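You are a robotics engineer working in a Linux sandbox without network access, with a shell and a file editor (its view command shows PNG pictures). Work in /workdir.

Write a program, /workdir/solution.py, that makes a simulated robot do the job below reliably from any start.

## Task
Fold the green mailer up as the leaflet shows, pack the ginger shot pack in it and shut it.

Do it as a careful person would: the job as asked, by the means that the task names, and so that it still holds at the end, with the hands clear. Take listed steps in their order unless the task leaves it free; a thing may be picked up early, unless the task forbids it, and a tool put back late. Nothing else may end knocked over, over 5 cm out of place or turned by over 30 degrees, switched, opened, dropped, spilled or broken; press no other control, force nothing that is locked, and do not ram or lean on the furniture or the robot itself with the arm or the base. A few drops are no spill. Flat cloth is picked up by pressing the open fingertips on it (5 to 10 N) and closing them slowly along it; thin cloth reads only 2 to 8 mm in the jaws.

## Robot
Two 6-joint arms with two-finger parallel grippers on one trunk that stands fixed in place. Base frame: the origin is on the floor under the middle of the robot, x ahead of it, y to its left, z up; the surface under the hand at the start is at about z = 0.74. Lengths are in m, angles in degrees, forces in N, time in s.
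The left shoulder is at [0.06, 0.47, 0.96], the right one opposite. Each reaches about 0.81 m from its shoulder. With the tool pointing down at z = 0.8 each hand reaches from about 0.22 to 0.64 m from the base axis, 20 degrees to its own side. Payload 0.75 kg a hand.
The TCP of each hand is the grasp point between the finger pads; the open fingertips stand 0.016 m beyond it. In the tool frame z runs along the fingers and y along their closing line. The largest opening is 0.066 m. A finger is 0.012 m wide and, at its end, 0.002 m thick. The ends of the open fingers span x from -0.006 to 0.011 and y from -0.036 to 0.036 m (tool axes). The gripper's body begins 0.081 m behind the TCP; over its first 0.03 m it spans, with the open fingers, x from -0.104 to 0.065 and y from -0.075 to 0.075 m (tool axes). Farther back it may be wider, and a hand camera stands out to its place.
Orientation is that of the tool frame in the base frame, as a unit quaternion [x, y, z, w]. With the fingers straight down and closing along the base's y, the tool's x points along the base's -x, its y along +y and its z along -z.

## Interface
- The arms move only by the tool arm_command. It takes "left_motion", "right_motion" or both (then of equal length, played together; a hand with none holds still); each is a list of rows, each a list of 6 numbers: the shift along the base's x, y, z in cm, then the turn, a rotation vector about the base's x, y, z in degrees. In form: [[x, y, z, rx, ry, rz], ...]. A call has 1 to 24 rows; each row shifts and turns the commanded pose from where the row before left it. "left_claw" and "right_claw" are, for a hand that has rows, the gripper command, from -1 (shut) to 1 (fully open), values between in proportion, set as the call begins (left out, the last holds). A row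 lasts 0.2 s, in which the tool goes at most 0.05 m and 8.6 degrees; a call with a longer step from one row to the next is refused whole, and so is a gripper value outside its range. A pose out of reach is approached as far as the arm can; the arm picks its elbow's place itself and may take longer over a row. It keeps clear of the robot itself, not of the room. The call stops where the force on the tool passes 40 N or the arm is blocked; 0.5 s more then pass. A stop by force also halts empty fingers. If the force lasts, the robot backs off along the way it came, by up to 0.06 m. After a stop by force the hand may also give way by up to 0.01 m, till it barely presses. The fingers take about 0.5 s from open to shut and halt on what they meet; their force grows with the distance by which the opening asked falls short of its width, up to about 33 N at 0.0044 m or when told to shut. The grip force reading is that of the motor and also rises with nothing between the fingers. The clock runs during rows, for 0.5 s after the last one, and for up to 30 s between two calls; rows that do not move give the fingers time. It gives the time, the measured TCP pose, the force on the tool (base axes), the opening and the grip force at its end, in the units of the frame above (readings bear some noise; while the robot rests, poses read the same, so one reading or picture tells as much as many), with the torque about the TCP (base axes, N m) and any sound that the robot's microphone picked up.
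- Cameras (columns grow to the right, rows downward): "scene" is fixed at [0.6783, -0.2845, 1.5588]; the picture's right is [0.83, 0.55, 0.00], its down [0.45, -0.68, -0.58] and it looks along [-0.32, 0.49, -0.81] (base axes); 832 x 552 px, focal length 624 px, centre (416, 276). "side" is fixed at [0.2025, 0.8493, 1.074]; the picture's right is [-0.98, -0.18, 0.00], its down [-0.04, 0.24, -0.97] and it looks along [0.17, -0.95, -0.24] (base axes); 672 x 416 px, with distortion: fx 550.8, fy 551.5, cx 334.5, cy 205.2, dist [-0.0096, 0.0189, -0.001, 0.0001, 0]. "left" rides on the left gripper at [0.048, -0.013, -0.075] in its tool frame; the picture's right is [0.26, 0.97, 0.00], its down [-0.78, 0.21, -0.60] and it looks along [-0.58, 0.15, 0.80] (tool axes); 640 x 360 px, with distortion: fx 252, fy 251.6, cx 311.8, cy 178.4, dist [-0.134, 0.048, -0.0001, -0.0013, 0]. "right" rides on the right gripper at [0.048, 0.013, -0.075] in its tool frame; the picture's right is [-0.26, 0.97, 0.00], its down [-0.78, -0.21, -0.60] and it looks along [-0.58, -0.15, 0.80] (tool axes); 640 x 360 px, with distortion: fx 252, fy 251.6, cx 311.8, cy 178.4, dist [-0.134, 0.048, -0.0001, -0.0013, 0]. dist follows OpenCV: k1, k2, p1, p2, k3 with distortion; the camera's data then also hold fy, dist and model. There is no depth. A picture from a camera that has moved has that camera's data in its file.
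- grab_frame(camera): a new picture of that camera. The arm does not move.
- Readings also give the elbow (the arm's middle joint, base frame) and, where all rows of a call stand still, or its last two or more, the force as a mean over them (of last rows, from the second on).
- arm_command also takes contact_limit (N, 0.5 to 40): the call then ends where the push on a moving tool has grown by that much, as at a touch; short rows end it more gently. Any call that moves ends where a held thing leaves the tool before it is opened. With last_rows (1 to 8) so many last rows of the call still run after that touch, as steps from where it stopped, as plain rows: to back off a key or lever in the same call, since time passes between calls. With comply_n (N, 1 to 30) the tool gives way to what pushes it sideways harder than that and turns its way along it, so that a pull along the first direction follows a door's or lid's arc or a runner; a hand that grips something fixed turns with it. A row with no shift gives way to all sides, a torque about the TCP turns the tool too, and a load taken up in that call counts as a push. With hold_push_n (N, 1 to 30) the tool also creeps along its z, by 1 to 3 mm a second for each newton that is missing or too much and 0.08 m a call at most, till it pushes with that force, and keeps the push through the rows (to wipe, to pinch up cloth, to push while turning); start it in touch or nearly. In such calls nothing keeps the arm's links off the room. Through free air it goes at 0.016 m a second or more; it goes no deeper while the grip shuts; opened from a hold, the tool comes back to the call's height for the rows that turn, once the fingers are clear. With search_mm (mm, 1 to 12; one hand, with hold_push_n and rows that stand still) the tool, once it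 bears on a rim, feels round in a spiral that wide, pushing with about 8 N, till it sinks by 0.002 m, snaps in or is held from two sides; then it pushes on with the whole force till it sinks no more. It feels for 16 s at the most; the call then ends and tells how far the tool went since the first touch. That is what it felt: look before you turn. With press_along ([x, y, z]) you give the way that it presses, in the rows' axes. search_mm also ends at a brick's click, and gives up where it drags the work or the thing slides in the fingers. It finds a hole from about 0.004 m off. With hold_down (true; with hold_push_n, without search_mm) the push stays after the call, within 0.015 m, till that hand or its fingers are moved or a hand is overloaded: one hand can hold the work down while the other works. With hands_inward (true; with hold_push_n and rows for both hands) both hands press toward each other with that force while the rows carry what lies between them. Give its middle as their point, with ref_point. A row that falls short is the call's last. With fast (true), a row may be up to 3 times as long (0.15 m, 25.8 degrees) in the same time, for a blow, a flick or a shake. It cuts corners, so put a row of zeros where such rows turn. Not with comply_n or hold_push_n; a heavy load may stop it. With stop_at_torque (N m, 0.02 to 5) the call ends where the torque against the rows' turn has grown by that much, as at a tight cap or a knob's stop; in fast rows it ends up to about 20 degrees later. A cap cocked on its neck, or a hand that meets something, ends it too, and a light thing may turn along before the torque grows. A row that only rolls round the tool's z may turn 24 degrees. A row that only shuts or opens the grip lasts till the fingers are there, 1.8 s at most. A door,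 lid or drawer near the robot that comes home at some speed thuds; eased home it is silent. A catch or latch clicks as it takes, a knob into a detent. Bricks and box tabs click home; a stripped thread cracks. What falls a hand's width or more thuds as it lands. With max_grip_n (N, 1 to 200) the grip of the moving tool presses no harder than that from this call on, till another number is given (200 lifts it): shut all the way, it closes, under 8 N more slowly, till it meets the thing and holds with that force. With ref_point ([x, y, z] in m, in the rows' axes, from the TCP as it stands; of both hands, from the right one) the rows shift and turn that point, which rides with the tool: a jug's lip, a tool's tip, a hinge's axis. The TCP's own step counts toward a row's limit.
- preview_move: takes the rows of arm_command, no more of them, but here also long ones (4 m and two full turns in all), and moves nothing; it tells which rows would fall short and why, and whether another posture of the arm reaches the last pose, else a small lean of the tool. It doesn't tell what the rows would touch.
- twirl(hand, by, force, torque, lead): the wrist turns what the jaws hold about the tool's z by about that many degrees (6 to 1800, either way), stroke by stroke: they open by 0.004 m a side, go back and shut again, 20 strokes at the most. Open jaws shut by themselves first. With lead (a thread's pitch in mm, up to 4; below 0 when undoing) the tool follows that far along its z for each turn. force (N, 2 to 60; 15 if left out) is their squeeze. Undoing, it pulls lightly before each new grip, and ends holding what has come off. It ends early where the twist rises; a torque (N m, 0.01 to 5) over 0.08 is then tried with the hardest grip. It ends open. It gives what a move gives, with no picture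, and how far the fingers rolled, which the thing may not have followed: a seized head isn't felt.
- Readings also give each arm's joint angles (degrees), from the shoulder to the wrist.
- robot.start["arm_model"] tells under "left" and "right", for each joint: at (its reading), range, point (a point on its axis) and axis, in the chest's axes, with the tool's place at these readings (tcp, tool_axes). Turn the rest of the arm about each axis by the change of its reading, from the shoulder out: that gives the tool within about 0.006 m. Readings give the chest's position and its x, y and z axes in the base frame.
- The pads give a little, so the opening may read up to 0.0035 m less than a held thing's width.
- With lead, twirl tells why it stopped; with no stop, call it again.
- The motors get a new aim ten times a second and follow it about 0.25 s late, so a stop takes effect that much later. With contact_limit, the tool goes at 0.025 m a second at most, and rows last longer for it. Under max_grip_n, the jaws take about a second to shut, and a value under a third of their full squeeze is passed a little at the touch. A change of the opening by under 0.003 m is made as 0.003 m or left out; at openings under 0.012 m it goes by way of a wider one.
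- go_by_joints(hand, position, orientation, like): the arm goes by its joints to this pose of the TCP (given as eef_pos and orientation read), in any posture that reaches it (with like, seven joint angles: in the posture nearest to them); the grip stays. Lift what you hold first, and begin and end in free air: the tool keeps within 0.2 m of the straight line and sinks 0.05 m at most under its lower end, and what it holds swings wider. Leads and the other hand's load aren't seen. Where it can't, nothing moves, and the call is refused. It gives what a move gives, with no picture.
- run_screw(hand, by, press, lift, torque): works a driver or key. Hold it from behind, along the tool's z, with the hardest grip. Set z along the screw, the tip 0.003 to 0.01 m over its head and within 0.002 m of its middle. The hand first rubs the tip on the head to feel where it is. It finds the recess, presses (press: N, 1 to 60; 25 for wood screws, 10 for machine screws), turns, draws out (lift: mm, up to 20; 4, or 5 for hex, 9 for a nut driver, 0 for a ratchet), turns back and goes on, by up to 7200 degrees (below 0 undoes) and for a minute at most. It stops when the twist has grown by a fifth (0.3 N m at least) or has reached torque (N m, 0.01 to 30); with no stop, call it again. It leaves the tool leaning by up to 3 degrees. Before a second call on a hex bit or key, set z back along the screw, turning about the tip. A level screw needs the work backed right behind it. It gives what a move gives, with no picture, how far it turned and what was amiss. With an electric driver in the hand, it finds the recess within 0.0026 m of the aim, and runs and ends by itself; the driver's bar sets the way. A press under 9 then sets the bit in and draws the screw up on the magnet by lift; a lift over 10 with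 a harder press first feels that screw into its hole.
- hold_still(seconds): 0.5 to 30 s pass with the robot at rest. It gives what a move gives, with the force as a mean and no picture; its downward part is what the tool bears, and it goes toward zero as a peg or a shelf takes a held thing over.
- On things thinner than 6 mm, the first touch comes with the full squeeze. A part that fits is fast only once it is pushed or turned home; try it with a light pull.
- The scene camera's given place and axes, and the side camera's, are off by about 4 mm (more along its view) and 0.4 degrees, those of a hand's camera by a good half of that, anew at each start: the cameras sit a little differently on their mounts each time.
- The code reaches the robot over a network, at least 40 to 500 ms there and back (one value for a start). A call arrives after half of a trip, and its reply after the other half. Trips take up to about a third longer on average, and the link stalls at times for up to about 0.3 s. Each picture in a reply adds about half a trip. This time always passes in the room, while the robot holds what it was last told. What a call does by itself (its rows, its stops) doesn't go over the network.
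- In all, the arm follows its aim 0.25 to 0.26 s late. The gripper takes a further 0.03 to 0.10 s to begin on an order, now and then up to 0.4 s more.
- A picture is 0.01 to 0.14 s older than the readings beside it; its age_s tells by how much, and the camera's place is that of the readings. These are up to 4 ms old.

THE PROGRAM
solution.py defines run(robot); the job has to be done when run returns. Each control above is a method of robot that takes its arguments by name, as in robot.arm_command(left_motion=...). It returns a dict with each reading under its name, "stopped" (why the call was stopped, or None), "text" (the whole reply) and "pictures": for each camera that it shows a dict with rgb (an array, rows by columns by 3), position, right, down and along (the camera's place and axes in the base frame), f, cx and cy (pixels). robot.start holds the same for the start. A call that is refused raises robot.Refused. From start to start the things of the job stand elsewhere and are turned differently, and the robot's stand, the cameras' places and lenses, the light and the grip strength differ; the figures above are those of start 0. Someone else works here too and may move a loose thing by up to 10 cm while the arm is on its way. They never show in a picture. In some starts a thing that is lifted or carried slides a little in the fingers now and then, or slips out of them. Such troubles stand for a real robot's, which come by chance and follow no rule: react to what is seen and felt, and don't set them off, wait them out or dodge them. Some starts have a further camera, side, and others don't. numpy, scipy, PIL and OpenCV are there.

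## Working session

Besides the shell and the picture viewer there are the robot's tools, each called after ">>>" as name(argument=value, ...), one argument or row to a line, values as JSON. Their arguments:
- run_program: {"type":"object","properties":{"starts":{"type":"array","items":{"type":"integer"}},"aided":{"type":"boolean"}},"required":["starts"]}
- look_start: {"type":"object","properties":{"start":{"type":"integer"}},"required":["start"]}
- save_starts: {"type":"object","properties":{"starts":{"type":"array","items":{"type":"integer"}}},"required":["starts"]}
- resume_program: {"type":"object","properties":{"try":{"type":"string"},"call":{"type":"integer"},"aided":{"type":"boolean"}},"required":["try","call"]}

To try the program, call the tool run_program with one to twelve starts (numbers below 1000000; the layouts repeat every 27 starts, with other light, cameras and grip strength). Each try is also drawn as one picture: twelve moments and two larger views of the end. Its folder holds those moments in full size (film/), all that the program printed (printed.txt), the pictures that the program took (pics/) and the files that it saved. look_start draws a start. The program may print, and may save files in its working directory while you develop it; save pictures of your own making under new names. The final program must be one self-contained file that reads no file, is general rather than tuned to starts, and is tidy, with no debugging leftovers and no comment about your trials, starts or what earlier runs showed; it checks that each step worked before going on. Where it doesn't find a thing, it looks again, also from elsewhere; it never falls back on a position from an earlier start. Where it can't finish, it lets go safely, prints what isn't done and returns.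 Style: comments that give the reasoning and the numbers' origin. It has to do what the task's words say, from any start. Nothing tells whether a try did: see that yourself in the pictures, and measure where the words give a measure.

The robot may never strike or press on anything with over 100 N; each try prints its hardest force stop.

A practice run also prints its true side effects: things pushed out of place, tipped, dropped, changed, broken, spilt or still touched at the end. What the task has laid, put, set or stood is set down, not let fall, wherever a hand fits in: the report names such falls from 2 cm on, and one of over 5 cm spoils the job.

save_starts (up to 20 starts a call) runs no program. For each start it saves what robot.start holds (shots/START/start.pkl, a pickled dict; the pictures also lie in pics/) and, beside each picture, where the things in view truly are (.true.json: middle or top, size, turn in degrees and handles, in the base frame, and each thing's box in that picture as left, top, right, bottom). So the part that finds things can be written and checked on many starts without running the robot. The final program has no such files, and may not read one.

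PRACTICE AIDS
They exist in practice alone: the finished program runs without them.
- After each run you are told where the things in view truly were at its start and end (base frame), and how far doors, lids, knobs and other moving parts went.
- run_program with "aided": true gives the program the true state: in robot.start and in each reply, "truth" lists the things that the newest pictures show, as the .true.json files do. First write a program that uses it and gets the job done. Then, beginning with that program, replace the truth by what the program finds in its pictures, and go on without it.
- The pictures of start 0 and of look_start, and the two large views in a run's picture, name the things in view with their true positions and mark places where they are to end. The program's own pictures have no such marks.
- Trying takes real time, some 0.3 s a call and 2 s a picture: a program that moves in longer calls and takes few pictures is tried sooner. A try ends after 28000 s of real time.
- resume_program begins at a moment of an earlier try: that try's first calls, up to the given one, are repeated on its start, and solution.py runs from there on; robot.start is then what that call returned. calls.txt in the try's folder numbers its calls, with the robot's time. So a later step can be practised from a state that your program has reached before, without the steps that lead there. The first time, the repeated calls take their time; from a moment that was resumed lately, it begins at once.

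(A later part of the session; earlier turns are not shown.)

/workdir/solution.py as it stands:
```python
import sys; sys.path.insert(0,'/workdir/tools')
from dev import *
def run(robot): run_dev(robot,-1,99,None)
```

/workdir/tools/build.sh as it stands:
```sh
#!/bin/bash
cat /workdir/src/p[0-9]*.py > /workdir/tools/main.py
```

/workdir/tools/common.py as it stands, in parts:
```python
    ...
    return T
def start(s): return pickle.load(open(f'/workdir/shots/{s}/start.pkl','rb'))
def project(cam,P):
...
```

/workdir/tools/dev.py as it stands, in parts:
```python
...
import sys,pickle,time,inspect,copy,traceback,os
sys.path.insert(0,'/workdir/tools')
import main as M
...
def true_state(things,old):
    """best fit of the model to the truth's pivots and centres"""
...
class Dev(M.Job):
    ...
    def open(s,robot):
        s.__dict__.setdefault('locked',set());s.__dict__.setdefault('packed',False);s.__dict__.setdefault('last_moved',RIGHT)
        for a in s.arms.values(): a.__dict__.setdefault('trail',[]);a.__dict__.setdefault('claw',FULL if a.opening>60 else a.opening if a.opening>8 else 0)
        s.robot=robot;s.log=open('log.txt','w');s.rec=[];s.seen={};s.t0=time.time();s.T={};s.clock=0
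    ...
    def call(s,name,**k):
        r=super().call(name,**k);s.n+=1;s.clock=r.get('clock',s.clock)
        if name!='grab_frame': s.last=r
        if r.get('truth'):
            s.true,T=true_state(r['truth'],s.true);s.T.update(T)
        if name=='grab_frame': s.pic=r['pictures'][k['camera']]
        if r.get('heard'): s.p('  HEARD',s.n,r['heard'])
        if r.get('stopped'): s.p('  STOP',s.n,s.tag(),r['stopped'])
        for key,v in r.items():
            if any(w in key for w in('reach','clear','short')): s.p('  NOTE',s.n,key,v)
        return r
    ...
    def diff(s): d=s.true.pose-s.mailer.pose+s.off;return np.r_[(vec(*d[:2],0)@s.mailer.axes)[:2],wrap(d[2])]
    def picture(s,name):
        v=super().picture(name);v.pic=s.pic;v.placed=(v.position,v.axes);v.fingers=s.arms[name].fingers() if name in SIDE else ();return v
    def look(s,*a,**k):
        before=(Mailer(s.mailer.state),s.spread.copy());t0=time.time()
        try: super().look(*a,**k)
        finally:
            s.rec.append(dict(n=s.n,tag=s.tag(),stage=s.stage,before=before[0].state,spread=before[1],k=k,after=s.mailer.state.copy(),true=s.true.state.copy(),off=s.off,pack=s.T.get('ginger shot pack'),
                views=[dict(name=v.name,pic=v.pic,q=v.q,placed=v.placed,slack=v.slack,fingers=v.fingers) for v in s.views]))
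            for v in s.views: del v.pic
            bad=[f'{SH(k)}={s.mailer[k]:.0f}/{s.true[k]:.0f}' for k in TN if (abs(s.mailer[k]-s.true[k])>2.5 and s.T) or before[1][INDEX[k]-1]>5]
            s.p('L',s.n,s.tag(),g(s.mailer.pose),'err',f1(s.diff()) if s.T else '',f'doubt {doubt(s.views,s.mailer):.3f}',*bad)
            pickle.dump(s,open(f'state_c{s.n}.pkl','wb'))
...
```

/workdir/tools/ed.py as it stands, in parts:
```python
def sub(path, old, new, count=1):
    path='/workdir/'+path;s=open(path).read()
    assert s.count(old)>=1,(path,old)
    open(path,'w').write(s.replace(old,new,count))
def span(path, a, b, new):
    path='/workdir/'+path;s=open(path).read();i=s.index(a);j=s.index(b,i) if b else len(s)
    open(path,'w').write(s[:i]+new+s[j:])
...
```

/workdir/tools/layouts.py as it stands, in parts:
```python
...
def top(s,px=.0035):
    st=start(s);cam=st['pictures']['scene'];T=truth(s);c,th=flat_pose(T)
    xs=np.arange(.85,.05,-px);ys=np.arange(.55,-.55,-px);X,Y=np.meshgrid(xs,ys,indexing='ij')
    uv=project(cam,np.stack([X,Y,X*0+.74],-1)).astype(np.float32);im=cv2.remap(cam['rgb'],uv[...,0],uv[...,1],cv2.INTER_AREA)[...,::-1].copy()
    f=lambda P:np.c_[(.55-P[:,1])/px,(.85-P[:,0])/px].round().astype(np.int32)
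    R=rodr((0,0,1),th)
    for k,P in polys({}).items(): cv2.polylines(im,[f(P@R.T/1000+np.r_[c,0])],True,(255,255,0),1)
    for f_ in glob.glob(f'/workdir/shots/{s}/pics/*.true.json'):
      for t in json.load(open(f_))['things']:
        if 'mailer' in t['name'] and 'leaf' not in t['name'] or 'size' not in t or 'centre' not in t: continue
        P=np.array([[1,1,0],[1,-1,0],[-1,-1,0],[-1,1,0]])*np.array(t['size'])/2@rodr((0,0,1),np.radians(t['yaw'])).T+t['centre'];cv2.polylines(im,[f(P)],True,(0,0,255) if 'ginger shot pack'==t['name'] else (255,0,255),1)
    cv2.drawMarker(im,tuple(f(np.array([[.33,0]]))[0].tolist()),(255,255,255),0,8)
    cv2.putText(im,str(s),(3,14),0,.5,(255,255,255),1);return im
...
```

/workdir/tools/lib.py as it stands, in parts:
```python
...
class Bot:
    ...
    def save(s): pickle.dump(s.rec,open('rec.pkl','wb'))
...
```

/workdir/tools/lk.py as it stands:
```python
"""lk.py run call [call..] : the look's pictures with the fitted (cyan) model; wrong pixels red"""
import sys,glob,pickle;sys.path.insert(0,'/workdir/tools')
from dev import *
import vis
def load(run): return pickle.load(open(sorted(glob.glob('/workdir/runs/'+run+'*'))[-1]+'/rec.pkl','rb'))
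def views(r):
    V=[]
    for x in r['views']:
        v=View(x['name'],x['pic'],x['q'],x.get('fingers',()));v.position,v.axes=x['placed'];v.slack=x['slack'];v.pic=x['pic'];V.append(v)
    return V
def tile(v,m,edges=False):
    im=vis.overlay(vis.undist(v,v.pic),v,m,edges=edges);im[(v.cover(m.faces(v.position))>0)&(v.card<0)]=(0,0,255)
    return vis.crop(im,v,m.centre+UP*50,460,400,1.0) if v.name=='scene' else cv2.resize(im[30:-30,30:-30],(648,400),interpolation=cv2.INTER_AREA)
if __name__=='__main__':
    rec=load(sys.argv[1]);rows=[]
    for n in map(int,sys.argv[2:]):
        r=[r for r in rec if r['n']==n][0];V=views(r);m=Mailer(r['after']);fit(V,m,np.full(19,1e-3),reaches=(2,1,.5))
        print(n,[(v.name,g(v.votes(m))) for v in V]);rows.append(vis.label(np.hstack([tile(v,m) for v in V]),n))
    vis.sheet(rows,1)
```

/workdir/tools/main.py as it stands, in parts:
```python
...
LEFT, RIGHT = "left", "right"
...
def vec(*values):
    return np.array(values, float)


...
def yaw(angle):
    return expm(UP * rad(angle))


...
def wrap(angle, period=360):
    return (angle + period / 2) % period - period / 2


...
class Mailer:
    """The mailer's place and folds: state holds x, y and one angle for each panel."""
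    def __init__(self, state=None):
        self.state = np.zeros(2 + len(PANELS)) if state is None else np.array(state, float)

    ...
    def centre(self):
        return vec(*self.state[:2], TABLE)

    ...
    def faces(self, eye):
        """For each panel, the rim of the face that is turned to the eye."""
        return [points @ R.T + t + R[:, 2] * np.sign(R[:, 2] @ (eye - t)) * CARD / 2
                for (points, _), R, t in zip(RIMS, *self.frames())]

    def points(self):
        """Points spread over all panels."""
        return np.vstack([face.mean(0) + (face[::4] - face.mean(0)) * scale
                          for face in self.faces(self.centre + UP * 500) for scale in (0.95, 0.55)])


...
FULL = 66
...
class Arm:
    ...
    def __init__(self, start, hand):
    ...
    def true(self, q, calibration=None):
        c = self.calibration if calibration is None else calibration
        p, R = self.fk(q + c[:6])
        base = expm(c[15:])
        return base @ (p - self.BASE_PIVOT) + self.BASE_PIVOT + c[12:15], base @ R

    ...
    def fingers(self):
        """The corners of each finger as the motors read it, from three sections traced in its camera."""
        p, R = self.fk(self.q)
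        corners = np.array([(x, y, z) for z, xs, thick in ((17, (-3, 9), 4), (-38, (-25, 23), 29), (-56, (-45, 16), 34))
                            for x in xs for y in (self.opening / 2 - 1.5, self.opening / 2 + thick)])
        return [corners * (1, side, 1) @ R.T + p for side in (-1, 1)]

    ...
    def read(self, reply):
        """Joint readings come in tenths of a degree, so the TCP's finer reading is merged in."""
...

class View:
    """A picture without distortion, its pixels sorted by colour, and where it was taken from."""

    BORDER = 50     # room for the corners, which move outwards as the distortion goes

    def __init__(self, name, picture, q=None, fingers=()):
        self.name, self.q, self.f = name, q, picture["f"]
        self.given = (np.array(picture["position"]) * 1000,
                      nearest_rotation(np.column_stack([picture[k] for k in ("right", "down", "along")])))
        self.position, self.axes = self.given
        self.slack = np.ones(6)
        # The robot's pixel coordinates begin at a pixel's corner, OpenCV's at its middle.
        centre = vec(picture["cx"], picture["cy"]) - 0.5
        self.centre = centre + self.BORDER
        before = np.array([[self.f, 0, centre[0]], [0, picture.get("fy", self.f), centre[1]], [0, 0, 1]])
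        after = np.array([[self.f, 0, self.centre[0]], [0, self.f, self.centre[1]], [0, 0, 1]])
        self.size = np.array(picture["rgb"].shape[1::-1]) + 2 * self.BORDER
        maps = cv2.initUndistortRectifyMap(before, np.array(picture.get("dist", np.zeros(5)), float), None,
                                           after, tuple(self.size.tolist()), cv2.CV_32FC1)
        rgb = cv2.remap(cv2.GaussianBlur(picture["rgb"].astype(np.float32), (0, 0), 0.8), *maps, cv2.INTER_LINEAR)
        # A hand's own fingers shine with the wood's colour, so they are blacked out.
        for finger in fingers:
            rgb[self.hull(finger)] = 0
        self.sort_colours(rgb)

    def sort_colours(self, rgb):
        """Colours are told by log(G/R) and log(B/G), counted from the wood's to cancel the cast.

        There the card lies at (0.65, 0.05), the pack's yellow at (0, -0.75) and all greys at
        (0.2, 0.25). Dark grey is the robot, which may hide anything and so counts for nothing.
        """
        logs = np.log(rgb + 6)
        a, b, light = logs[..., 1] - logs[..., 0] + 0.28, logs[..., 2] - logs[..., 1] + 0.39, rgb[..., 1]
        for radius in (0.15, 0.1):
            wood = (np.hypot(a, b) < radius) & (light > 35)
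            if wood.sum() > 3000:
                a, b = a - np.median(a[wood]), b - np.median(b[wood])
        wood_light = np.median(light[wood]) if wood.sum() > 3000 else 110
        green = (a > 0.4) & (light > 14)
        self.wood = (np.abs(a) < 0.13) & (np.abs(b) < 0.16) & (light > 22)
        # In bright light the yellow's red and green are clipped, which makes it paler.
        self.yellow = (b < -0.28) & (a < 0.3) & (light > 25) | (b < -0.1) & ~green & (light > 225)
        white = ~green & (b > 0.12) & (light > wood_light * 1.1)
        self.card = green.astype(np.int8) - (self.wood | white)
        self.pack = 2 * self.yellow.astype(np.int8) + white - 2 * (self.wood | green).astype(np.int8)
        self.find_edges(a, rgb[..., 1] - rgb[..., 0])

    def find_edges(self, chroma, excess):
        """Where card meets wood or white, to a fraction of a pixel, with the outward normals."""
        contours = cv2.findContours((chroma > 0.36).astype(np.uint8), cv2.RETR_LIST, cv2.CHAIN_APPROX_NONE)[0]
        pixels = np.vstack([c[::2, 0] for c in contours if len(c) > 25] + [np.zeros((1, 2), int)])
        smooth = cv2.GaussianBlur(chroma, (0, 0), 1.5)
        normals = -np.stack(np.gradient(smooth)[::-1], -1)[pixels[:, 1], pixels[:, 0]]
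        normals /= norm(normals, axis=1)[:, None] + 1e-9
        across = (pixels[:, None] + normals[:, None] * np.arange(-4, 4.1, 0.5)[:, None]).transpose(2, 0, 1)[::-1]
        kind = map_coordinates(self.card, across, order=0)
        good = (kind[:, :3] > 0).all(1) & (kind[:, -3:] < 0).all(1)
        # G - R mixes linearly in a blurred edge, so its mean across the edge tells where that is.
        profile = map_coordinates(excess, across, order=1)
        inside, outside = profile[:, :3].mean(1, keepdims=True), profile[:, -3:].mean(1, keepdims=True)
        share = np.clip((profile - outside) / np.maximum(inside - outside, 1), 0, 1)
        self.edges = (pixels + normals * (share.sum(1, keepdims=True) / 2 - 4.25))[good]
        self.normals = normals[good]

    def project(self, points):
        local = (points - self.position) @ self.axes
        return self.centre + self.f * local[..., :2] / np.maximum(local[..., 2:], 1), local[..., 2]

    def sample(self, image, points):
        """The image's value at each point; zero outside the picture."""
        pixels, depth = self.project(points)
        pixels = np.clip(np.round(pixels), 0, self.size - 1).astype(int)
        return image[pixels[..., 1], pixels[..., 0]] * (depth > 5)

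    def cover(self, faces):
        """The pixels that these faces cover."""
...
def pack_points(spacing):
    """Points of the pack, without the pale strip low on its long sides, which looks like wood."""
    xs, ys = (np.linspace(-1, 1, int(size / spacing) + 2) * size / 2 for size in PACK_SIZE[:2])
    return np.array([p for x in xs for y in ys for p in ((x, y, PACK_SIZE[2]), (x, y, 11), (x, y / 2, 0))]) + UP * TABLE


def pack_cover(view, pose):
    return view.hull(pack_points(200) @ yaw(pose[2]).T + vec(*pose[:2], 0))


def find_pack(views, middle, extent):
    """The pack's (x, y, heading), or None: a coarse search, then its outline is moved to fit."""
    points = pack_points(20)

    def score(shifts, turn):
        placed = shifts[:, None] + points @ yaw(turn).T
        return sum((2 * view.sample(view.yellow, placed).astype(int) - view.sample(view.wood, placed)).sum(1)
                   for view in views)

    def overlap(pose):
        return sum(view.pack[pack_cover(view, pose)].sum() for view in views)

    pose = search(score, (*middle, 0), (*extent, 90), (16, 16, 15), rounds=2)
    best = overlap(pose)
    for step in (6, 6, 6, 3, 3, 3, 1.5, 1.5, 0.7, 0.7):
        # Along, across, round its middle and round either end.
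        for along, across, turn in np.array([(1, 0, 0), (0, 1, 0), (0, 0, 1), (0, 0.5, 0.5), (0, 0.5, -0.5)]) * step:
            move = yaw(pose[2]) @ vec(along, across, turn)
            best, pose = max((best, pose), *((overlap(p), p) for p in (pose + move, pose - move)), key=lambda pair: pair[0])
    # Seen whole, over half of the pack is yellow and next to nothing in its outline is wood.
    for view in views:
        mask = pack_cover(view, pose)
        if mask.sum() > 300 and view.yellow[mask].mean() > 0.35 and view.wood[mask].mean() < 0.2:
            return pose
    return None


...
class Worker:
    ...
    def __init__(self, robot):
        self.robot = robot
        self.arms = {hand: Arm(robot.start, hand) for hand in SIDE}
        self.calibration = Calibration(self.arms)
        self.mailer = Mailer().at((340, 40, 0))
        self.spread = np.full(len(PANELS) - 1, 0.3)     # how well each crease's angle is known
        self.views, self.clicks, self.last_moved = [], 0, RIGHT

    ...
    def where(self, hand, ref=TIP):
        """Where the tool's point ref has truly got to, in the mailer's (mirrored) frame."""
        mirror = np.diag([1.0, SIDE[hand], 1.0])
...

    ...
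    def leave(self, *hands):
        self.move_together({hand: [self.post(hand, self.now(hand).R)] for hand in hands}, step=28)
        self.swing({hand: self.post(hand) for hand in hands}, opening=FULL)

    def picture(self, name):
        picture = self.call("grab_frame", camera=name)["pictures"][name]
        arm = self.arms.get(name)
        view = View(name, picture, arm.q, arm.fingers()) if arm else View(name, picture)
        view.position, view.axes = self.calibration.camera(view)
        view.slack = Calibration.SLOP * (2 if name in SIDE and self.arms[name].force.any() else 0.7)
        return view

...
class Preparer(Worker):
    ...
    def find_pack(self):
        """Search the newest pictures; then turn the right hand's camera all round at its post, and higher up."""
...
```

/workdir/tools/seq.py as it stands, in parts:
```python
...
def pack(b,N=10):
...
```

```bash
cd /workdir; tools/build.sh; cat > /tmp/cast.py <<'E'
import sys,pickle,glob,json;sys.path.insert(0,'/workdir/tools')
from dev import *
import vis
out=[]
for d in sorted(glob.glob('/workdir/shots/*'),key=lambda s:int(s.split('/')[-1])):
    st=pickle.load(open(d+'/start.pkl','rb'));n=int(d.split('/')[-1])
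    things=sum([json.load(open(f))['things'] for f in glob.glob(d+'/pics/*.true.json')],[])
    m,T=true_state(things,Mailer())
    for c in('scene','left','right'):
        pic=st['pictures'][c];v=View(c,pic)
        cs=v.centre-v.BORDER;K=np.array([[v.f,0,cs[0]],[0,pic.get('fy',v.f),cs[1]],[0,0,1]]);K2=np.array([[v.f,0,v.centre[0]],[0,v.f,v.centre[1]],[0,0,1]])
        mp=cv2.initUndistortRectifyMap(K,np.array(pic.get('dist',np.zeros(5)),float),None,K2,tuple(v.size.tolist()),cv2.CV_32FC1)
        rgb=cv2.remap(cv2.GaussianBlur(pic['rgb'].astype(np.float32),(0,0),.8),*mp,cv2.INTER_LINEAR)
        L=np.log(rgb+6);a=L[...,1]-L[...,0];b=L[...,2]-L[...,1];li=rgb[...,1]
        cov=v.cover(m.faces(v.position))
        inner=(cv2.erode(cov,np.ones((21,21),np.uint8))>0)&(li>45)
        tab=np.array([(x,y,740) for x in range(230,600,4) for y in range(-330,330,4)],float)
        tab=tab[cKDTree(m.points()[:,:2]).query(tab[:,:2])[0]>40]
        sa,sb,sl=[v.sample(i,tab) for i in(a,b,li)];k=(sl>50)
        if k.sum()<200: continue
        # mode
        H,ea,eb=np.histogram2d(sa[k],sb[k],bins=(np.arange(-1,.2,.02),np.arange(-1,.2,.02)));H=cv2.GaussianBlur(H,(0,0),2);i,j=np.unravel_index(H.argmax(),H.shape)
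        wa,wb=ea[i]+.01,eb[j]+.01;w=k&(np.hypot(sa-wa,sb-wb)<.1)
        wa,wb,wl=np.median(sa[w]),np.median(sb[w]),np.median(sl[w])
        gk=inner&(a>wa+.35)
        out.append((n,'slr'.index(c[0]),wa,wb,wl,*( (np.median(a[gk])-wa,np.median(b[gk])-wb,np.median(li[gk])) if gk.sum()>300 else (np.nan,)*3),v.wood.sum()))
out=np.array(out);np.save('/tmp/cast.npy',out)
np.set_printoptions(precision=2)
for c in range(3):
    o=out[out[:,1]==c];print('slr'[c],len(o));print(np.nanpercentile(o[:,2:8],[0,2,16,50,84,98,100],axis=0))
d=np.hypot(out[:,2]+.28,out[:,3]+.39);print(out[np.argsort(-d)[:14]])
E
python3 /tmp/cast.py
```

```text
s 109
[[ -0.35  -0.47  66.55   0.41  -0.28  80.91]
 [ -0.33  -0.44  90.7    0.6    0.01  90.36]
 [ -0.3   -0.42 103.72   0.62   0.04  99.76]
 [ -0.27  -0.38 117.01   0.63   0.06 109.49]
 [ -0.24  -0.35 130.76   0.64   0.07 121.45]
 [ -0.19  -0.3  150.77   0.65   0.07 138.65]
 [ -0.03  -0.08 157.1    0.66   0.08 139.61]]
l 109
[[ -0.4   -0.48  86.57   0.42  -0.23  87.24]
 [ -0.34  -0.46  91.34   0.45  -0.18  98.15]
 [ -0.3   -0.43 106.57   0.62   0.05 106.72]
 [ -0.27  -0.38 120.9    0.64   0.06 121.24]
 [ -0.24  -0.35 141.59   0.64   0.07 134.61]
 [ -0.12  -0.18 185.95   0.65   0.08 151.65]
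 [ -0.05  -0.1  197.27   0.65   0.1  156.47]]
r 107
[[ -0.39  -0.47  55.58   0.6    0.03  80.27]
 [ -0.31  -0.44  90.82   0.6    0.03  93.67]
 [ -0.29  -0.4  112.42   0.62   0.04 105.97]
 [ -0.26  -0.37 130.31   0.62   0.05 120.41]
 [ -0.22  -0.35 147.27   0.63   0.06 136.36]
 [ -0.19  -0.29 165.63   0.64   0.07 150.02]
 [ -0.    -0.   254.81   0.65   0.07 162.9 ]]
[[   216.        2.       -0.       -0.      254.81       nan       nan       nan  19356.  ]
 [   235.        2.       -0.07     -0.04     55.58       nan       nan       nan 112335.  ]
 [   268.        0.       -0.03     -0.08     66.55      0.41     -0.28    139.42 119294.  ]
 [   252.        1.       -0.05     -0.1     197.27      0.42     -0.22    109.98  52208.  ]
 [     9.        1.       -0.08     -0.1     190.02      0.42     -0.22    107.03  54749.  ]
 [   225.        1.       -0.11     -0.15    190.53      0.42     -0.23    103.02  50112.  ]
 [   211.        1.       -0.4      -0.47    105.27      0.63      0.08    106.6   60476.  ]
 [    25.        0.       -0.2      -0.3     118.8       0.64      0.07    115.05 139048.  ]
 [   219.        2.       -0.39     -0.44    101.7       0.63      0.06    117.04 106198.  ]
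 [   239.        0.       -0.18     -0.32    144.14      0.63      0.05    127.27  88875.  ]
 [   227.        2.       -0.19     -0.31    140.11       nan       nan       nan 111008.  ]
 [   258.        0.       -0.18     -0.33    151.17      0.62      0.05    130.74 120804.  ]
 [   245.        2.       -0.22     -0.29    126.04      0.64      0.06    109.27  92207.  ]
 [    22.        0.       -0.35     -0.47    115.39      0.62      0.05    101.18 110911.  ]]
```

```bash
cd /workdir; cat > /tmp/h.py <<'E'
import sys,cv2,numpy as np
d=sys.argv[1];T=[]
for n in sys.argv[2:]:
    im=cv2.imread(f'{d}/pics/{n}.png');rgb=cv2.GaussianBlur(im[...,::-1].astype(np.float32),(0,0),.8)
    L=np.log(rgb+6);a=L[...,1]-L[...,0]+.28;b=L[...,2]-L[...,1]+.39;k=rgb[...,1]>35
    H=np.histogram2d(b[k],a[k],bins=(np.arange(-1,.8,.01),np.arange(-.6,1,.01)))[0]
    H=np.clip(np.log1p(H)*35,0,255).astype(np.uint8);H=cv2.resize(H,None,fx=2,fy=2,interpolation=0);H=cv2.cvtColor(H,cv2.COLOR_GRAY2BGR)
    for x,y in((0,0),(.63,.055),(.2,.25),(0,-.75)): cv2.circle(H,(int((x+.6)*200),int((y+1)*200)),4,(0,0,255))
    T.append(np.hstack([cv2.resize(im,(320,H.shape[0])),H]))
cv2.imwrite('/workdir/view/a.png',np.vstack([np.hstack(T[i:i+2]) for i in range(0,len(T),2)]))
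E
python3 /tmp/h.py runs/077_start172 003_right 026_right 028_right 031_right 036_right 039_right
```

```text
(no output)
```

View /workdir/view/a.png

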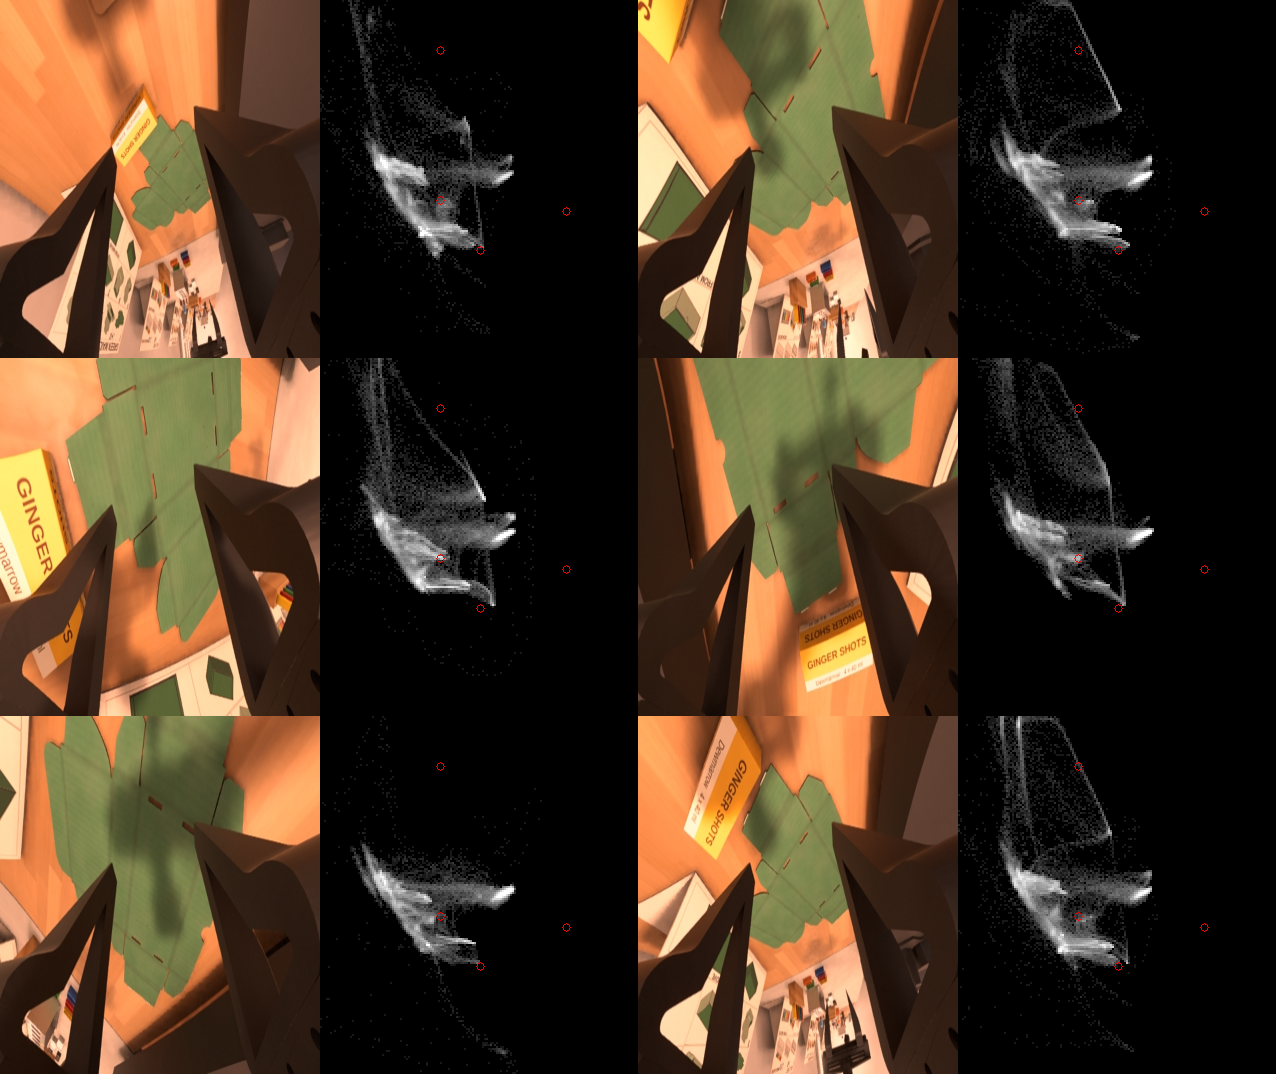

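```bash
cd /workdir; mkdir -p /tmp/x/pics; cp runs/077_start172/pics/000_right.png /tmp/x/pics/a.png; for k in 216:right 235:right 211:left 219:right 227:right; do cp shots/${k%:*}/pics/000_${k#*:}.png /tmp/x/pics/${k%:*}.png; done; python3 /tmp/h.py /tmp/x a 216 235 211 219 227
```

```text
(no output)
```

View /workdir/view/a.png

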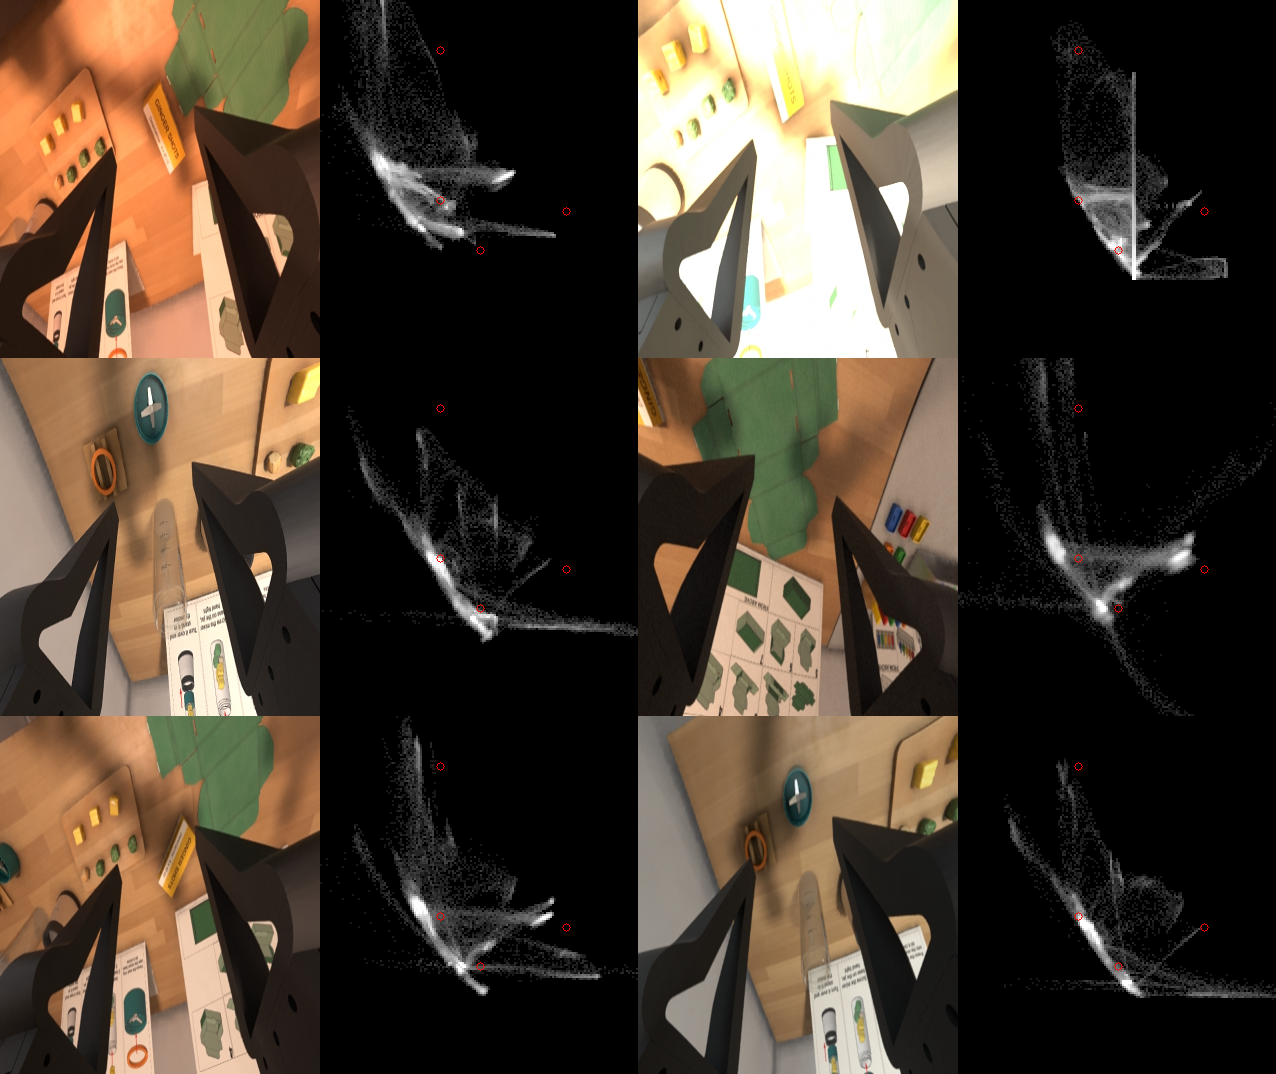

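```bash
cd /workdir; cat > /tmp/e.py <<'E'
import sys;sys.path.insert(0,'/workdir/tools')
from ed import *
sub(V,'''class View:
''','''# Colours are told by their chroma, log(G/R) and log(B/G), which stays the same in light and shade.
# A camera's cast shifts all of them alike, so the others are counted from the wood's.
WOOD, GREEN, GREY = vec(-0.27, -0.38), vec(0.63, 0.05), vec(0.2, 0.25)


def chroma(rgb):
    return np.diff(np.log(rgb + 6.0))


def wood_chroma(rgb):
    """The wood's chroma in a camera: the cast under which most wood, card and grey show at once."""
    rgb = cv2.GaussianBlur(rgb, (0, 0), 2)[::4, ::4]
    colours = cKDTree(chroma(rgb[(rgb[..., 1] > 35) & (rgb.max(-1) < 250)]))
    casts = np.mgrid[-0.44:0.45:0.02, -0.44:0.45:0.02].reshape(2, -1).T
    wood, green, grey = (np.sqrt(colours.query_ball_point(WOOD + casts + offset, 0.05, return_length=True))
                         for offset in (0, GREEN, GREY))
    return WOOD + casts[np.argmax((1 + wood + green + grey / 2) * (1 - 0.5 * norm(casts, axis=1)))]


class View:
''')
sub(V,'def __init__(self, name, picture, q=None, fingers=()):','def __init__(self, name, picture, q=None, fingers=(), wood=WOOD):')
sub(V,'self.sort_colours(rgb)\n','self.sort_colours(rgb, wood)\n')
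span(V,'    def sort_colours(self, rgb):','        for radius in (0.15, 0.1):','''    def sort_colours(self, rgb, wood):
        """The pack's yellow lies at (0, -0.75). Dark grey is the robot, which may hide anything and counts for nothing."""
        a, b = np.moveaxis(chroma(rgb) - np.float32(wood), -1, 0)
        light, clipped = rgb[..., 1], rgb[..., 0] > 245
''')
E
cat tools/ed.py
```

```text
def sub(path, old, new, count=1):
    path='/workdir/'+path;s=open(path).read()
    assert s.count(old)>=1,(path,old)
    open(path,'w').write(s.replace(old,new,count))
def span(path, a, b, new):
    path='/workdir/'+path;s=open(path).read();i=s.index(a);j=s.index(b,i) if b else len(s)
    open(path,'w').write(s[:i]+new+s[j:])
G,A,V,W,S,F,J=('src/'+n+'.py' for n in('p1_geometry','p2_arm','p3_vision','p4_worker','p5_setup','p6_folds','p7_job'))
```

```bash
cd /workdir; cat >> /tmp/e.py <<'E'
sub(V,'wood = (np.hypot(a, b) < radius) & (light > 35)\n','wood = (np.hypot(a, b) < radius) & (light > 35) & ~clipped\n')
sub(V,'''        green = (a > 0.4) & (light > 14)
''','''        # Where red is clipped, things look greener than they are; the card is never that bright.
        a = np.where(clipped, np.minimum(a, np.where(light < 225, 0.1, 0.25)), a)
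        green = (a > 0.4) & (light > 14)
''')
sub(V,'def sort_colours(self, rgb, wood):','def sort_colours(self, rgb, origin):')
sub(V,'np.float32(wood), -1, 0)','np.float32(origin), -1, 0)')
sub(V,'def find_edges(self, chroma, excess):','def find_edges(self, greenness, excess):')
sub(V,'(chroma > 0.36)','(greenness > 0.36)');sub(V,'GaussianBlur(chroma, ','GaussianBlur(greenness, ')
sub(W,'''        view = View(name, picture, arm.q, arm.fingers()) if arm else View(name, picture)
''','''        if name not in self.wood:
            self.wood[name] = wood_chroma(picture["rgb"])
        view = View(name, picture, self.wood[name], arm.q if arm else None, arm.fingers() if arm else ())
''')
sub(V,'q=None, fingers=(), wood=WOOD):','wood, q, fingers):')
sub(W,'''        self.views, self.clicks''','''        self.wood = {}      # its chroma in each camera
        self.views, self.clicks''')
sub(S,'''                       opening=FULL)
            views =''','''                       opening=FULL)
            self.wood = {}
            views =''')
sub('tools/lk.py',"v=View(x['name'],x['pic'],x['q'],x.get('fingers',()))","v=View(x['name'],x['pic'],x.get('wood',WOOD),x['q'],x.get('fingers',()))")
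sub('tools/dev.py',"slack=v.slack,fingers=v.fingers)","slack=v.slack,fingers=v.fingers,wood=s.wood[v.name])")
sub('tools/dev.py',"s.__dict__.setdefault('locked',set());","s.__dict__.setdefault('locked',set());s.__dict__.setdefault('wood',{c:WOOD for c in(LEFT,RIGHT,'scene')});")
E
python3 /tmp/e.py; tools/build.sh; cat > /tmp/c2.py <<'E'
import sys,glob,time;sys.path.insert(0,'/workdir/tools')
from dev import *
np.set_printoptions(precision=2)
seen={}
for d in sorted(glob.glob('/workdir/runs/0[67]*')):
    if os.path.exists(d+'/pics/002_left.png') and os.path.exists(d+'/pics/004_scene.png'): seen[d.split('start')[1]]=d
R=[]
for s,d in seen.items():
    for n in('002_left','003_right','004_scene'):
        rgb=cv2.imread(f'{d}/pics/{n}.png')[...,::-1].copy();t=time.time();w=wood_chroma(rgb);R.append(w-WOOD)
        if norm(w-WOOD)>.1: print(s,n,w-WOOD,time.time()-t)
print(len(R),np.std(R,0),np.mean(R,0))
o=np.load('/tmp/cast.npy')
for r in o:
    c=['scene','left','right'][int(r[1])]
    w=wood_chroma(cv2.imread(f'/workdir/shots/{int(r[0])}/pics/000_{c}.png')[...,::-1].copy())
    if norm(w-r[2:4])>.06: print(int(r[0]),c,w,r[2:4])
E
python3 /tmp/c2.py
```

```text
22 004_scene [-0.08 -0.08] 0.028966903686523438
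25 004_scene [0.08 0.1 ] 0.024402856826782227
172 003_right [-0.3  -0.16] 0.009509563446044922
93 [0.04 0.04] [0.   0.02]
2 left [-0.27 -0.36] [-0.28 -0.43]
9 left [-0.29 -0.36] [-0.08 -0.1 ]
216 right [-0.09 -0.16] [-0. -0.]
225 left [-0.31 -0.42] [-0.11 -0.15]
235 right [-0.31 -0.36] [-0.07 -0.04]
240 scene [-0.07 -0.06] [-0.29 -0.4 ]
252 left [-0.25 -0.36] [-0.05 -0.1 ]
268 scene [-0.25 -0.38] [-0.03 -0.08]
```

```bash
cd /workdir; cat > /tmp/e.py <<'E'
import sys;sys.path.insert(0,'/workdir/tools')
from ed import *
span(V,'    wood, green, grey = (np.sqrt','\n\nclass View','''    counts = [colours.query_ball_point(WOOD + casts + offset, 0.05, return_length=True) for offset in (0, GREEN, GREY)]
    return WOOD + casts[np.argmax((1, 0.7, 0.5) @ np.log(np.array(counts) + 30) - 2 * norm(casts, axis=1))]
''')
E
python3 /tmp/e.py; tools/build.sh; python3 /tmp/c2.py; cat tools/sol.sh tools/exps.sh
```

```text
22 004_scene [-0.08 -0.08] 0.022197484970092773
25 004_scene [0.08 0.1 ] 0.020267486572265625
172 003_right [-0.3  -0.16] 0.010761499404907227
93 [0.04 0.04] [0.   0.02]
2 left [-0.27 -0.36] [-0.28 -0.43]
9 left [-0.29 -0.38] [-0.08 -0.1 ]
216 right [-0.09 -0.16] [-0. -0.]
225 left [-0.31 -0.42] [-0.11 -0.15]
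235 right [-0.31 -0.36] [-0.07 -0.04]
252 left [-0.27 -0.36] [-0.05 -0.1 ]
268 scene [-0.25 -0.38] [-0.03 -0.08]
#!/bin/bash
# sol.sh first last [run]  : dev solution; with run, resumes from that run's state_<first>.pkl
/workdir/tools/build.sh
st="None"; [ -n "$3" ] && d=$(ls -d /workdir/runs/$3* | tail -1) && st="'$d/state_$1.pkl'" && echo $d $(grep "^== $1 " $d/log.txt)
cat > /workdir/solution.py <<F
import sys; sys.path.insert(0,'/workdir/tools')
from dev import *
def run(robot): run_dev(robot,$1,$2,$st)
F
#!/bin/bash
# exps.sh run:state run:state ... <<< "body using j"
/workdir/tools/build.sh
L=""; for x in "$@"; do d=$(ls -d /workdir/runs/${x%%:*} | tail -1); L="$L'$d/state_${x##*:}.pkl',"; done
{ echo "import sys; sys.path.insert(0,'/workdir/tools')"; echo "from dev import *"; echo "def body(j):"; sed 's/^/    /'; echo "def run(robot): run_any(robot,[$L],body)"; } > /workdir/solution.py
```

```bash
cd /workdir; cat > /tmp/pk.py <<'E'
import sys,glob,time;sys.path.insert(0,'/workdir/tools')
from lk import *
from multiprocessing import Pool
def one(d):
    out=[];last=-99
    try: rec=pickle.load(open(d+'/rec.pkl','rb'))
    except Exception: return out
    for r in rec:
        if not r['pack'] or not any(t in r['tag'] for t in('stand_by','calibrate','take_pack','park_pack','drag_blank')) or r['n']-last<25: continue
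        c=np.array(r['pack']['centre'])*1000
        if norm(c[:2]-r['true'][:2])<40: break
        last=r['n'];V=views(r)
        import main
        pose=main.find_pack(V,(470,-100),(270,380),raw=True);e=np.r_[pose[:2]-c[:2]-r['off'][:2],wrap(pose[2]-r['pack']['yaw'],180)]
        st=[]
        for v in V:
            mask=pack_cover(v,pose);px,dep=v.project(pack_points(200)@yaw(pose[2]).T+vec(*pose[:2],0));A=cv2.contourArea(cv2.convexHull(px.astype(np.float32)))
            st.append((mask.sum(),A,v.yellow[mask].sum(),v.wood[mask].sum(),(v.pack[mask]>0).sum(),(v.card[mask]>0).sum()))
        out.append((d[-12:],r['n'],e,np.array(st)))
    return out
if __name__=='__main__':
    R=sum(Pool(2).map(one,sorted(glob.glob('/workdir/runs/07[0-24-7]*')),1),[]);pickle.dump(R,open('/tmp/pk.pkl','wb'));print(len(R))
E
python3 - <<'E'
s=open('/workdir/tools/main.py').read()
s=s.replace("def find_pack(views, middle, extent):","def find_pack(views, middle, extent, raw=False):").replace("    # Seen whole, over half","    if raw: return pose\n    # Seen whole, over half")
open('/workdir/tools/main.py','w').write(s)
E
time OMP_NUM_THREADS=1 python3 /tmp/pk.py; python3 - <<'E'
import pickle,numpy as np
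np.set_printoptions(precision=2,suppress=True,linewidth=200)
R=pickle.load(open('/tmp/pk.pkl','rb'))
bad=lambda e:np.hypot(*e[:2])>12 or abs(e[2])>8
for d,n,e,s in R:
    old=((s[:,0]>300)&(s[:,2]>.35*s[:,0])&(s[:,3]<.2*s[:,0])).any()
    if bad(e) and old: print(d,n,e.round(),'|',*[f'{x[1]:.0f}:in{x[0]/x[1]:.2f} y{x[2]/x[1]:.2f} w{x[3]/x[1]:.2f} p{x[4]/x[1]:.2f} |' for x in s])
print(sum(bad(r[2]) for r in R))
good=np.array([[((s[:,2]/s[:,1])*(s[:,1]>300)).max(),((s[:,4]/s[:,1])*(s[:,1]>300)).max(),(s[:,3]/s[:,1]).max()] for d,n,e,s in R if not bad(e)])
print(np.percentile(good,[0,2,5,10,25,50,90,98,100],axis=0))
E
```

```text
258
074_start124 220 [ 9.  6. 12.] | 831:in1.06 y0.33 w0.05 p0.33 | 133658:in0.03 y0.01 w0.00 p0.01 | 1284:in1.04 y0.37 w0.18 p0.42 |
077_start166 258 [ 53. -29.  88.] | 563:in1.09 y0.55 w0.10 p0.74 | 897241:in0.00 y0.00 w0.00 p0.00 | 1668:in1.04 y0.29 w0.33 p0.41 |
077_start166 580 [ 16. -33. -81.] | 819:in1.06 y0.33 w0.11 p0.48 | 82689:in0.06 y0.02 w0.00 p0.02 | 1844:in1.04 y0.00 w0.04 p0.02 |
077_start166 607 [ 13. -35. -84.] | 775:in1.06 y0.32 w0.14 p0.47 | 83714:in0.06 y0.03 w0.00 p0.03 | 1799:in1.05 y0.00 w0.01 p0.02 |
077_start166 640 [ 16. -34. -81.] | 795:in1.07 y0.38 w0.15 p0.54 | 80158:in0.06 y0.02 w0.00 p0.02 | 1841:in1.04 y0.00 w0.01 p0.01 |
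077_start166 698 [ 17. -34. -82.] | 787:in1.07 y0.37 w0.14 p0.55 | 84815:in0.05 y0.02 w0.00 p0.02 | 1819:in1.04 y0.00 w0.04 p0.02 |
077_start166 725 [ 20. -32. -84.] | 785:in1.07 y0.39 w0.13 p0.57 | 90493:in0.04 y0.01 w0.00 p0.01 | 1802:in1.05 y0.00 w0.09 p0.02 |
077_start166 752 [ 16. -34. -84.] | 787:in1.07 y0.34 w0.16 p0.51 | 85664:in0.05 y0.02 w0.00 p0.02 | 1803:in1.05 y0.00 w0.08 p0.02 |
077_start166 779 [ 16. -34. -82.] | 805:in1.07 y0.32 w0.12 p0.49 | 84621:in0.06 y0.02 w0.00 p0.02 | 1830:in1.04 y0.00 w0.09 p0.02 |
077_start166 806 [ 15. -34. -84.] | 788:in1.07 y0.31 w0.14 p0.48 | 86339:in0.05 y0.02 w0.00 p0.02 | 1800:in1.04 y0.00 w0.09 p0.02 |
077_start167 324 [ 56.  32. -60.] | 1367:in1.05 y0.00 w0.00 p0.00 | 17670:in0.60 y0.25 w0.03 p0.39 | 2154:in1.04 y0.09 w0.15 p0.39 |
077_start167 407 [ 56.  31. -62.] | 1354:in1.06 y0.29 w0.08 p0.32 | 19562:in0.52 y0.21 w0.03 p0.32 | 2169:in1.03 y0.09 w0.17 p0.38 |
20
[[0.1  0.12 0.  ]
 [0.2  0.28 0.01]
 [0.27 0.33 0.03]
 [0.4  0.46 0.04]
 [0.59 0.71 0.06]
 [0.73 0.87 0.09]
 [0.79 0.95 0.22]
 [0.81 0.97 0.27]
 [0.81 0.99 0.31]]
real	1m52.898s
user	3m17.840s
sys	0m4.052s
```

```bash
cd /workdir; python3 - <<'E'
import pickle,numpy as np
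np.set_printoptions(precision=2,suppress=True,linewidth=200)
R=pickle.load(open('/tmp/pk.pkl','rb'))
bad=lambda e:np.hypot(*e[:2])>12 or abs(e[2])>8
q=lambda s:((s[:,2]/s[:,1])*(s[:,1]>300)).max()-(s[:,3]/s[:,1]).max()
print(np.percentile([q(s) for d,n,e,s in R if not bad(e)],[0,2,5,10,15,20,25,50,90]))
print(np.sort([q(s) for d,n,e,s in R if bad(e)]))
print([(d,n,e.round().tolist()) for d,n,e,s in R if bad(e) and q(s)>.25])
E
grep -n "find_pack\|pack_cover" src/*.py | grep -v "^src/p3"; grep -n "def pack_in_box" -A75 src/p6_folds.py
```

```text
[0.09 0.15 0.18 0.26 0.37 0.42 0.47 0.58 0.71]
[-0.15 -0.12 -0.09 -0.02  0.04  0.07  0.1   0.12  0.15  0.17  0.17  0.18  0.18  0.19  0.2   0.22  0.22  0.22  0.23  0.26]
[('077_start166', 725, [20.0, -32.0, -84.0])]
src/p5_setup.py:76:    def find_pack(self):
src/p5_setup.py:78:        self.pack = find_pack(self.views, (470, -100), (270, 380))
src/p5_setup.py:86:            self.pack = find_pack(self.views, (470, -100), (270, 380))
src/p5_setup.py:145:                seen = find_pack([self.picture(RIGHT)], pack[:2], (50, 50))
src/p5_setup.py:159:            self.find_pack()
src/p5_setup.py:192:            ours = view.cover(self.mailer.faces(view.position)) | pack_cover(view, self.pack)
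src/p6_folds.py:478:            seen = find_pack(self.views[1:2], self.mailer.pose[:2], (48, 64))
src/p7_job.py:45:                self.find_pack()
444:    def pack_in_box(self):
445-        return self.packed or len(self.locked) == 2 and norm(self.pack[:2] - self.mailer.pose[:2]) < 70
446-
447-    def put_pack_in(self):
448-        """Set the pack down in the middle of the box, and take it again for as long as it lies askew."""
449-        def at(x, y, z, turn=0, push=0):
450-            # The hand is tilted towards the front, since the lid stands where the gripper's body would be.
451-            R = self.mailer.axes @ yaw(turn) @ expm(rad([0, 15 / grasp[2, 2], 0])) @ yaw(-90) @ grasp
452-            return Pose(self.mailer.centre + self.mailer.axes @ vec(x, y, z) - R @ TIP, R, -UP * push)
453-
454-        def set_down(y):
455-            # The loaded arm comes to rest a few mm beside its aim, so the aim is moved by as much.
456-            y -= np.clip(-self.where(RIGHT)[1] - y, -5, 5)
457-            self.move(RIGHT, at(-4, y, 40), at(-3, y, 31, push=3), step=4, touching=True)
458-            self.release_pack(61)
459-            self.move(RIGHT, at(-8, y, 48), at(-16, y, 90))
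460-
461-        grasp = tool(0, 0, 0)
462-        if self.pack_in_box():
463-            self.enter(RIGHT, at(-16, -150, 100), opening=FULL)
464-        else:
465-            grasp, beyond = self.take_pack()
466-            # It goes round the lid, and is only lifted as far as the wall needs: it may slip.
467-            outwards = max(215 - self.where(RIGHT)[1], 0)
468-            self.move(RIGHT, self.now(RIGHT, UP * 22), step=8, **HELD)
469-            self.move(RIGHT, self.now(RIGHT, UP * 25), self.now(RIGHT, (0, outwards, 25)), at(-10, -215, 75),
470-                      at(-10, -170, 92), at(-10, beyond, 92), step=20, **HELD)
471-            self.move(RIGHT, at(-9, beyond, 52), at(-5, beyond, 44), step=8, **HELD)
472-            set_down(beyond)
473-        grasp = tool(0, 0, 0)
474-        # The lid's wings will come down 4.5 mm from the pack's ends, the tuck flap 20 mm before it.
475-        for leeway in (2.5, 3, 3.5):
476-            self.move(RIGHT, at(-20, -35, 100), opening=FULL)
477-            self.look()
478-            seen = find_pack(self.views[1:2], self.mailer.pose[:2], (48, 64))
479-            if seen is None:
480-                raise Trouble("the pack is not seen in the box")
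481-            # It stands a card's thickness higher than on the table, and so seems 2.5 mm farther from the camera.
482-            x, y, _ = vec(*(seen - self.mailer.pose)[:2], 0) @ self.mailer.axes - (0, 2.5, 0)
483-            turn = wrap(seen[2] - self.mailer["base"] - 90, 180)
484-            self.packed = x > -14 and abs(y) + 0.4 * abs(turn) < leeway
485-            if self.packed:
486-                break
487-            x = min(x, 1)       # farther back the hand would push the lid
488-            self.move(RIGHT, at(x - 16, y, 90, turn), at(x - 6, y, 48, turn), at(x, y, 31, turn), step=8, touching=True)
489-            self.grip(RIGHT, 0, still=8, max_grip_n=10)
490-            middle = -self.where(RIGHT)[1] - y
491-            self.move(RIGHT, at(x, y, 42, turn), at(-4, middle, 42), step=4, touching=True)
492-            set_down(middle)
493-        self.move(RIGHT, at(-16, -150, 100))
494-
495-    def hold_tuck(self, hand):
496-        """Hold the mailer by the upright tuck flap: that steadies the lid while a wing is folded."""
497-        R = tool(0, 22, 90)
498-
499-        def at(y, z, push=0):
500-            return self.at(hand, (55, y, z), R, force=-UP * push)
501-
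502-        self.hover(hand, lambda: self.at(hand, (55, 170, 170), tool(0, 35, 90)), 33)
503-        self.move(hand, at(102, 175), step=25, turn=8)
504-        self.move(hand, at(32, 172), at(-8, 142))
505-        self.move(hand, at(-8, 142), opening=0, still=3, touching=True)
506-        if not 0.5 < self.arms[hand].opening < 8:
507-            raise Trouble("the tuck flap is not between the fingers")
508-        self.move(hand, at(-8, 142, 15))
509-        self.look()
510-
511-    def release_tuck(self, hand):
512-        R = tool(0, 22, 90)
513-        self.lean(hand, NO_FORCE)
514-        self.move(hand, self.at(hand, (55, 0, 150), R), opening=33, still=2)
515-        self.move(hand, self.at(hand, (55, 40, 172), R), self.at(hand, (55, 115, 180), R), step=25)
516-
517-    def squeeze_wing(self, hand):
518-        """Push the wing round with the finger behind it, then squeeze it flat onto the lid."""
519-        R, crease = tool(0, 85, 90), vec(55.5, 77.2, 118)
```

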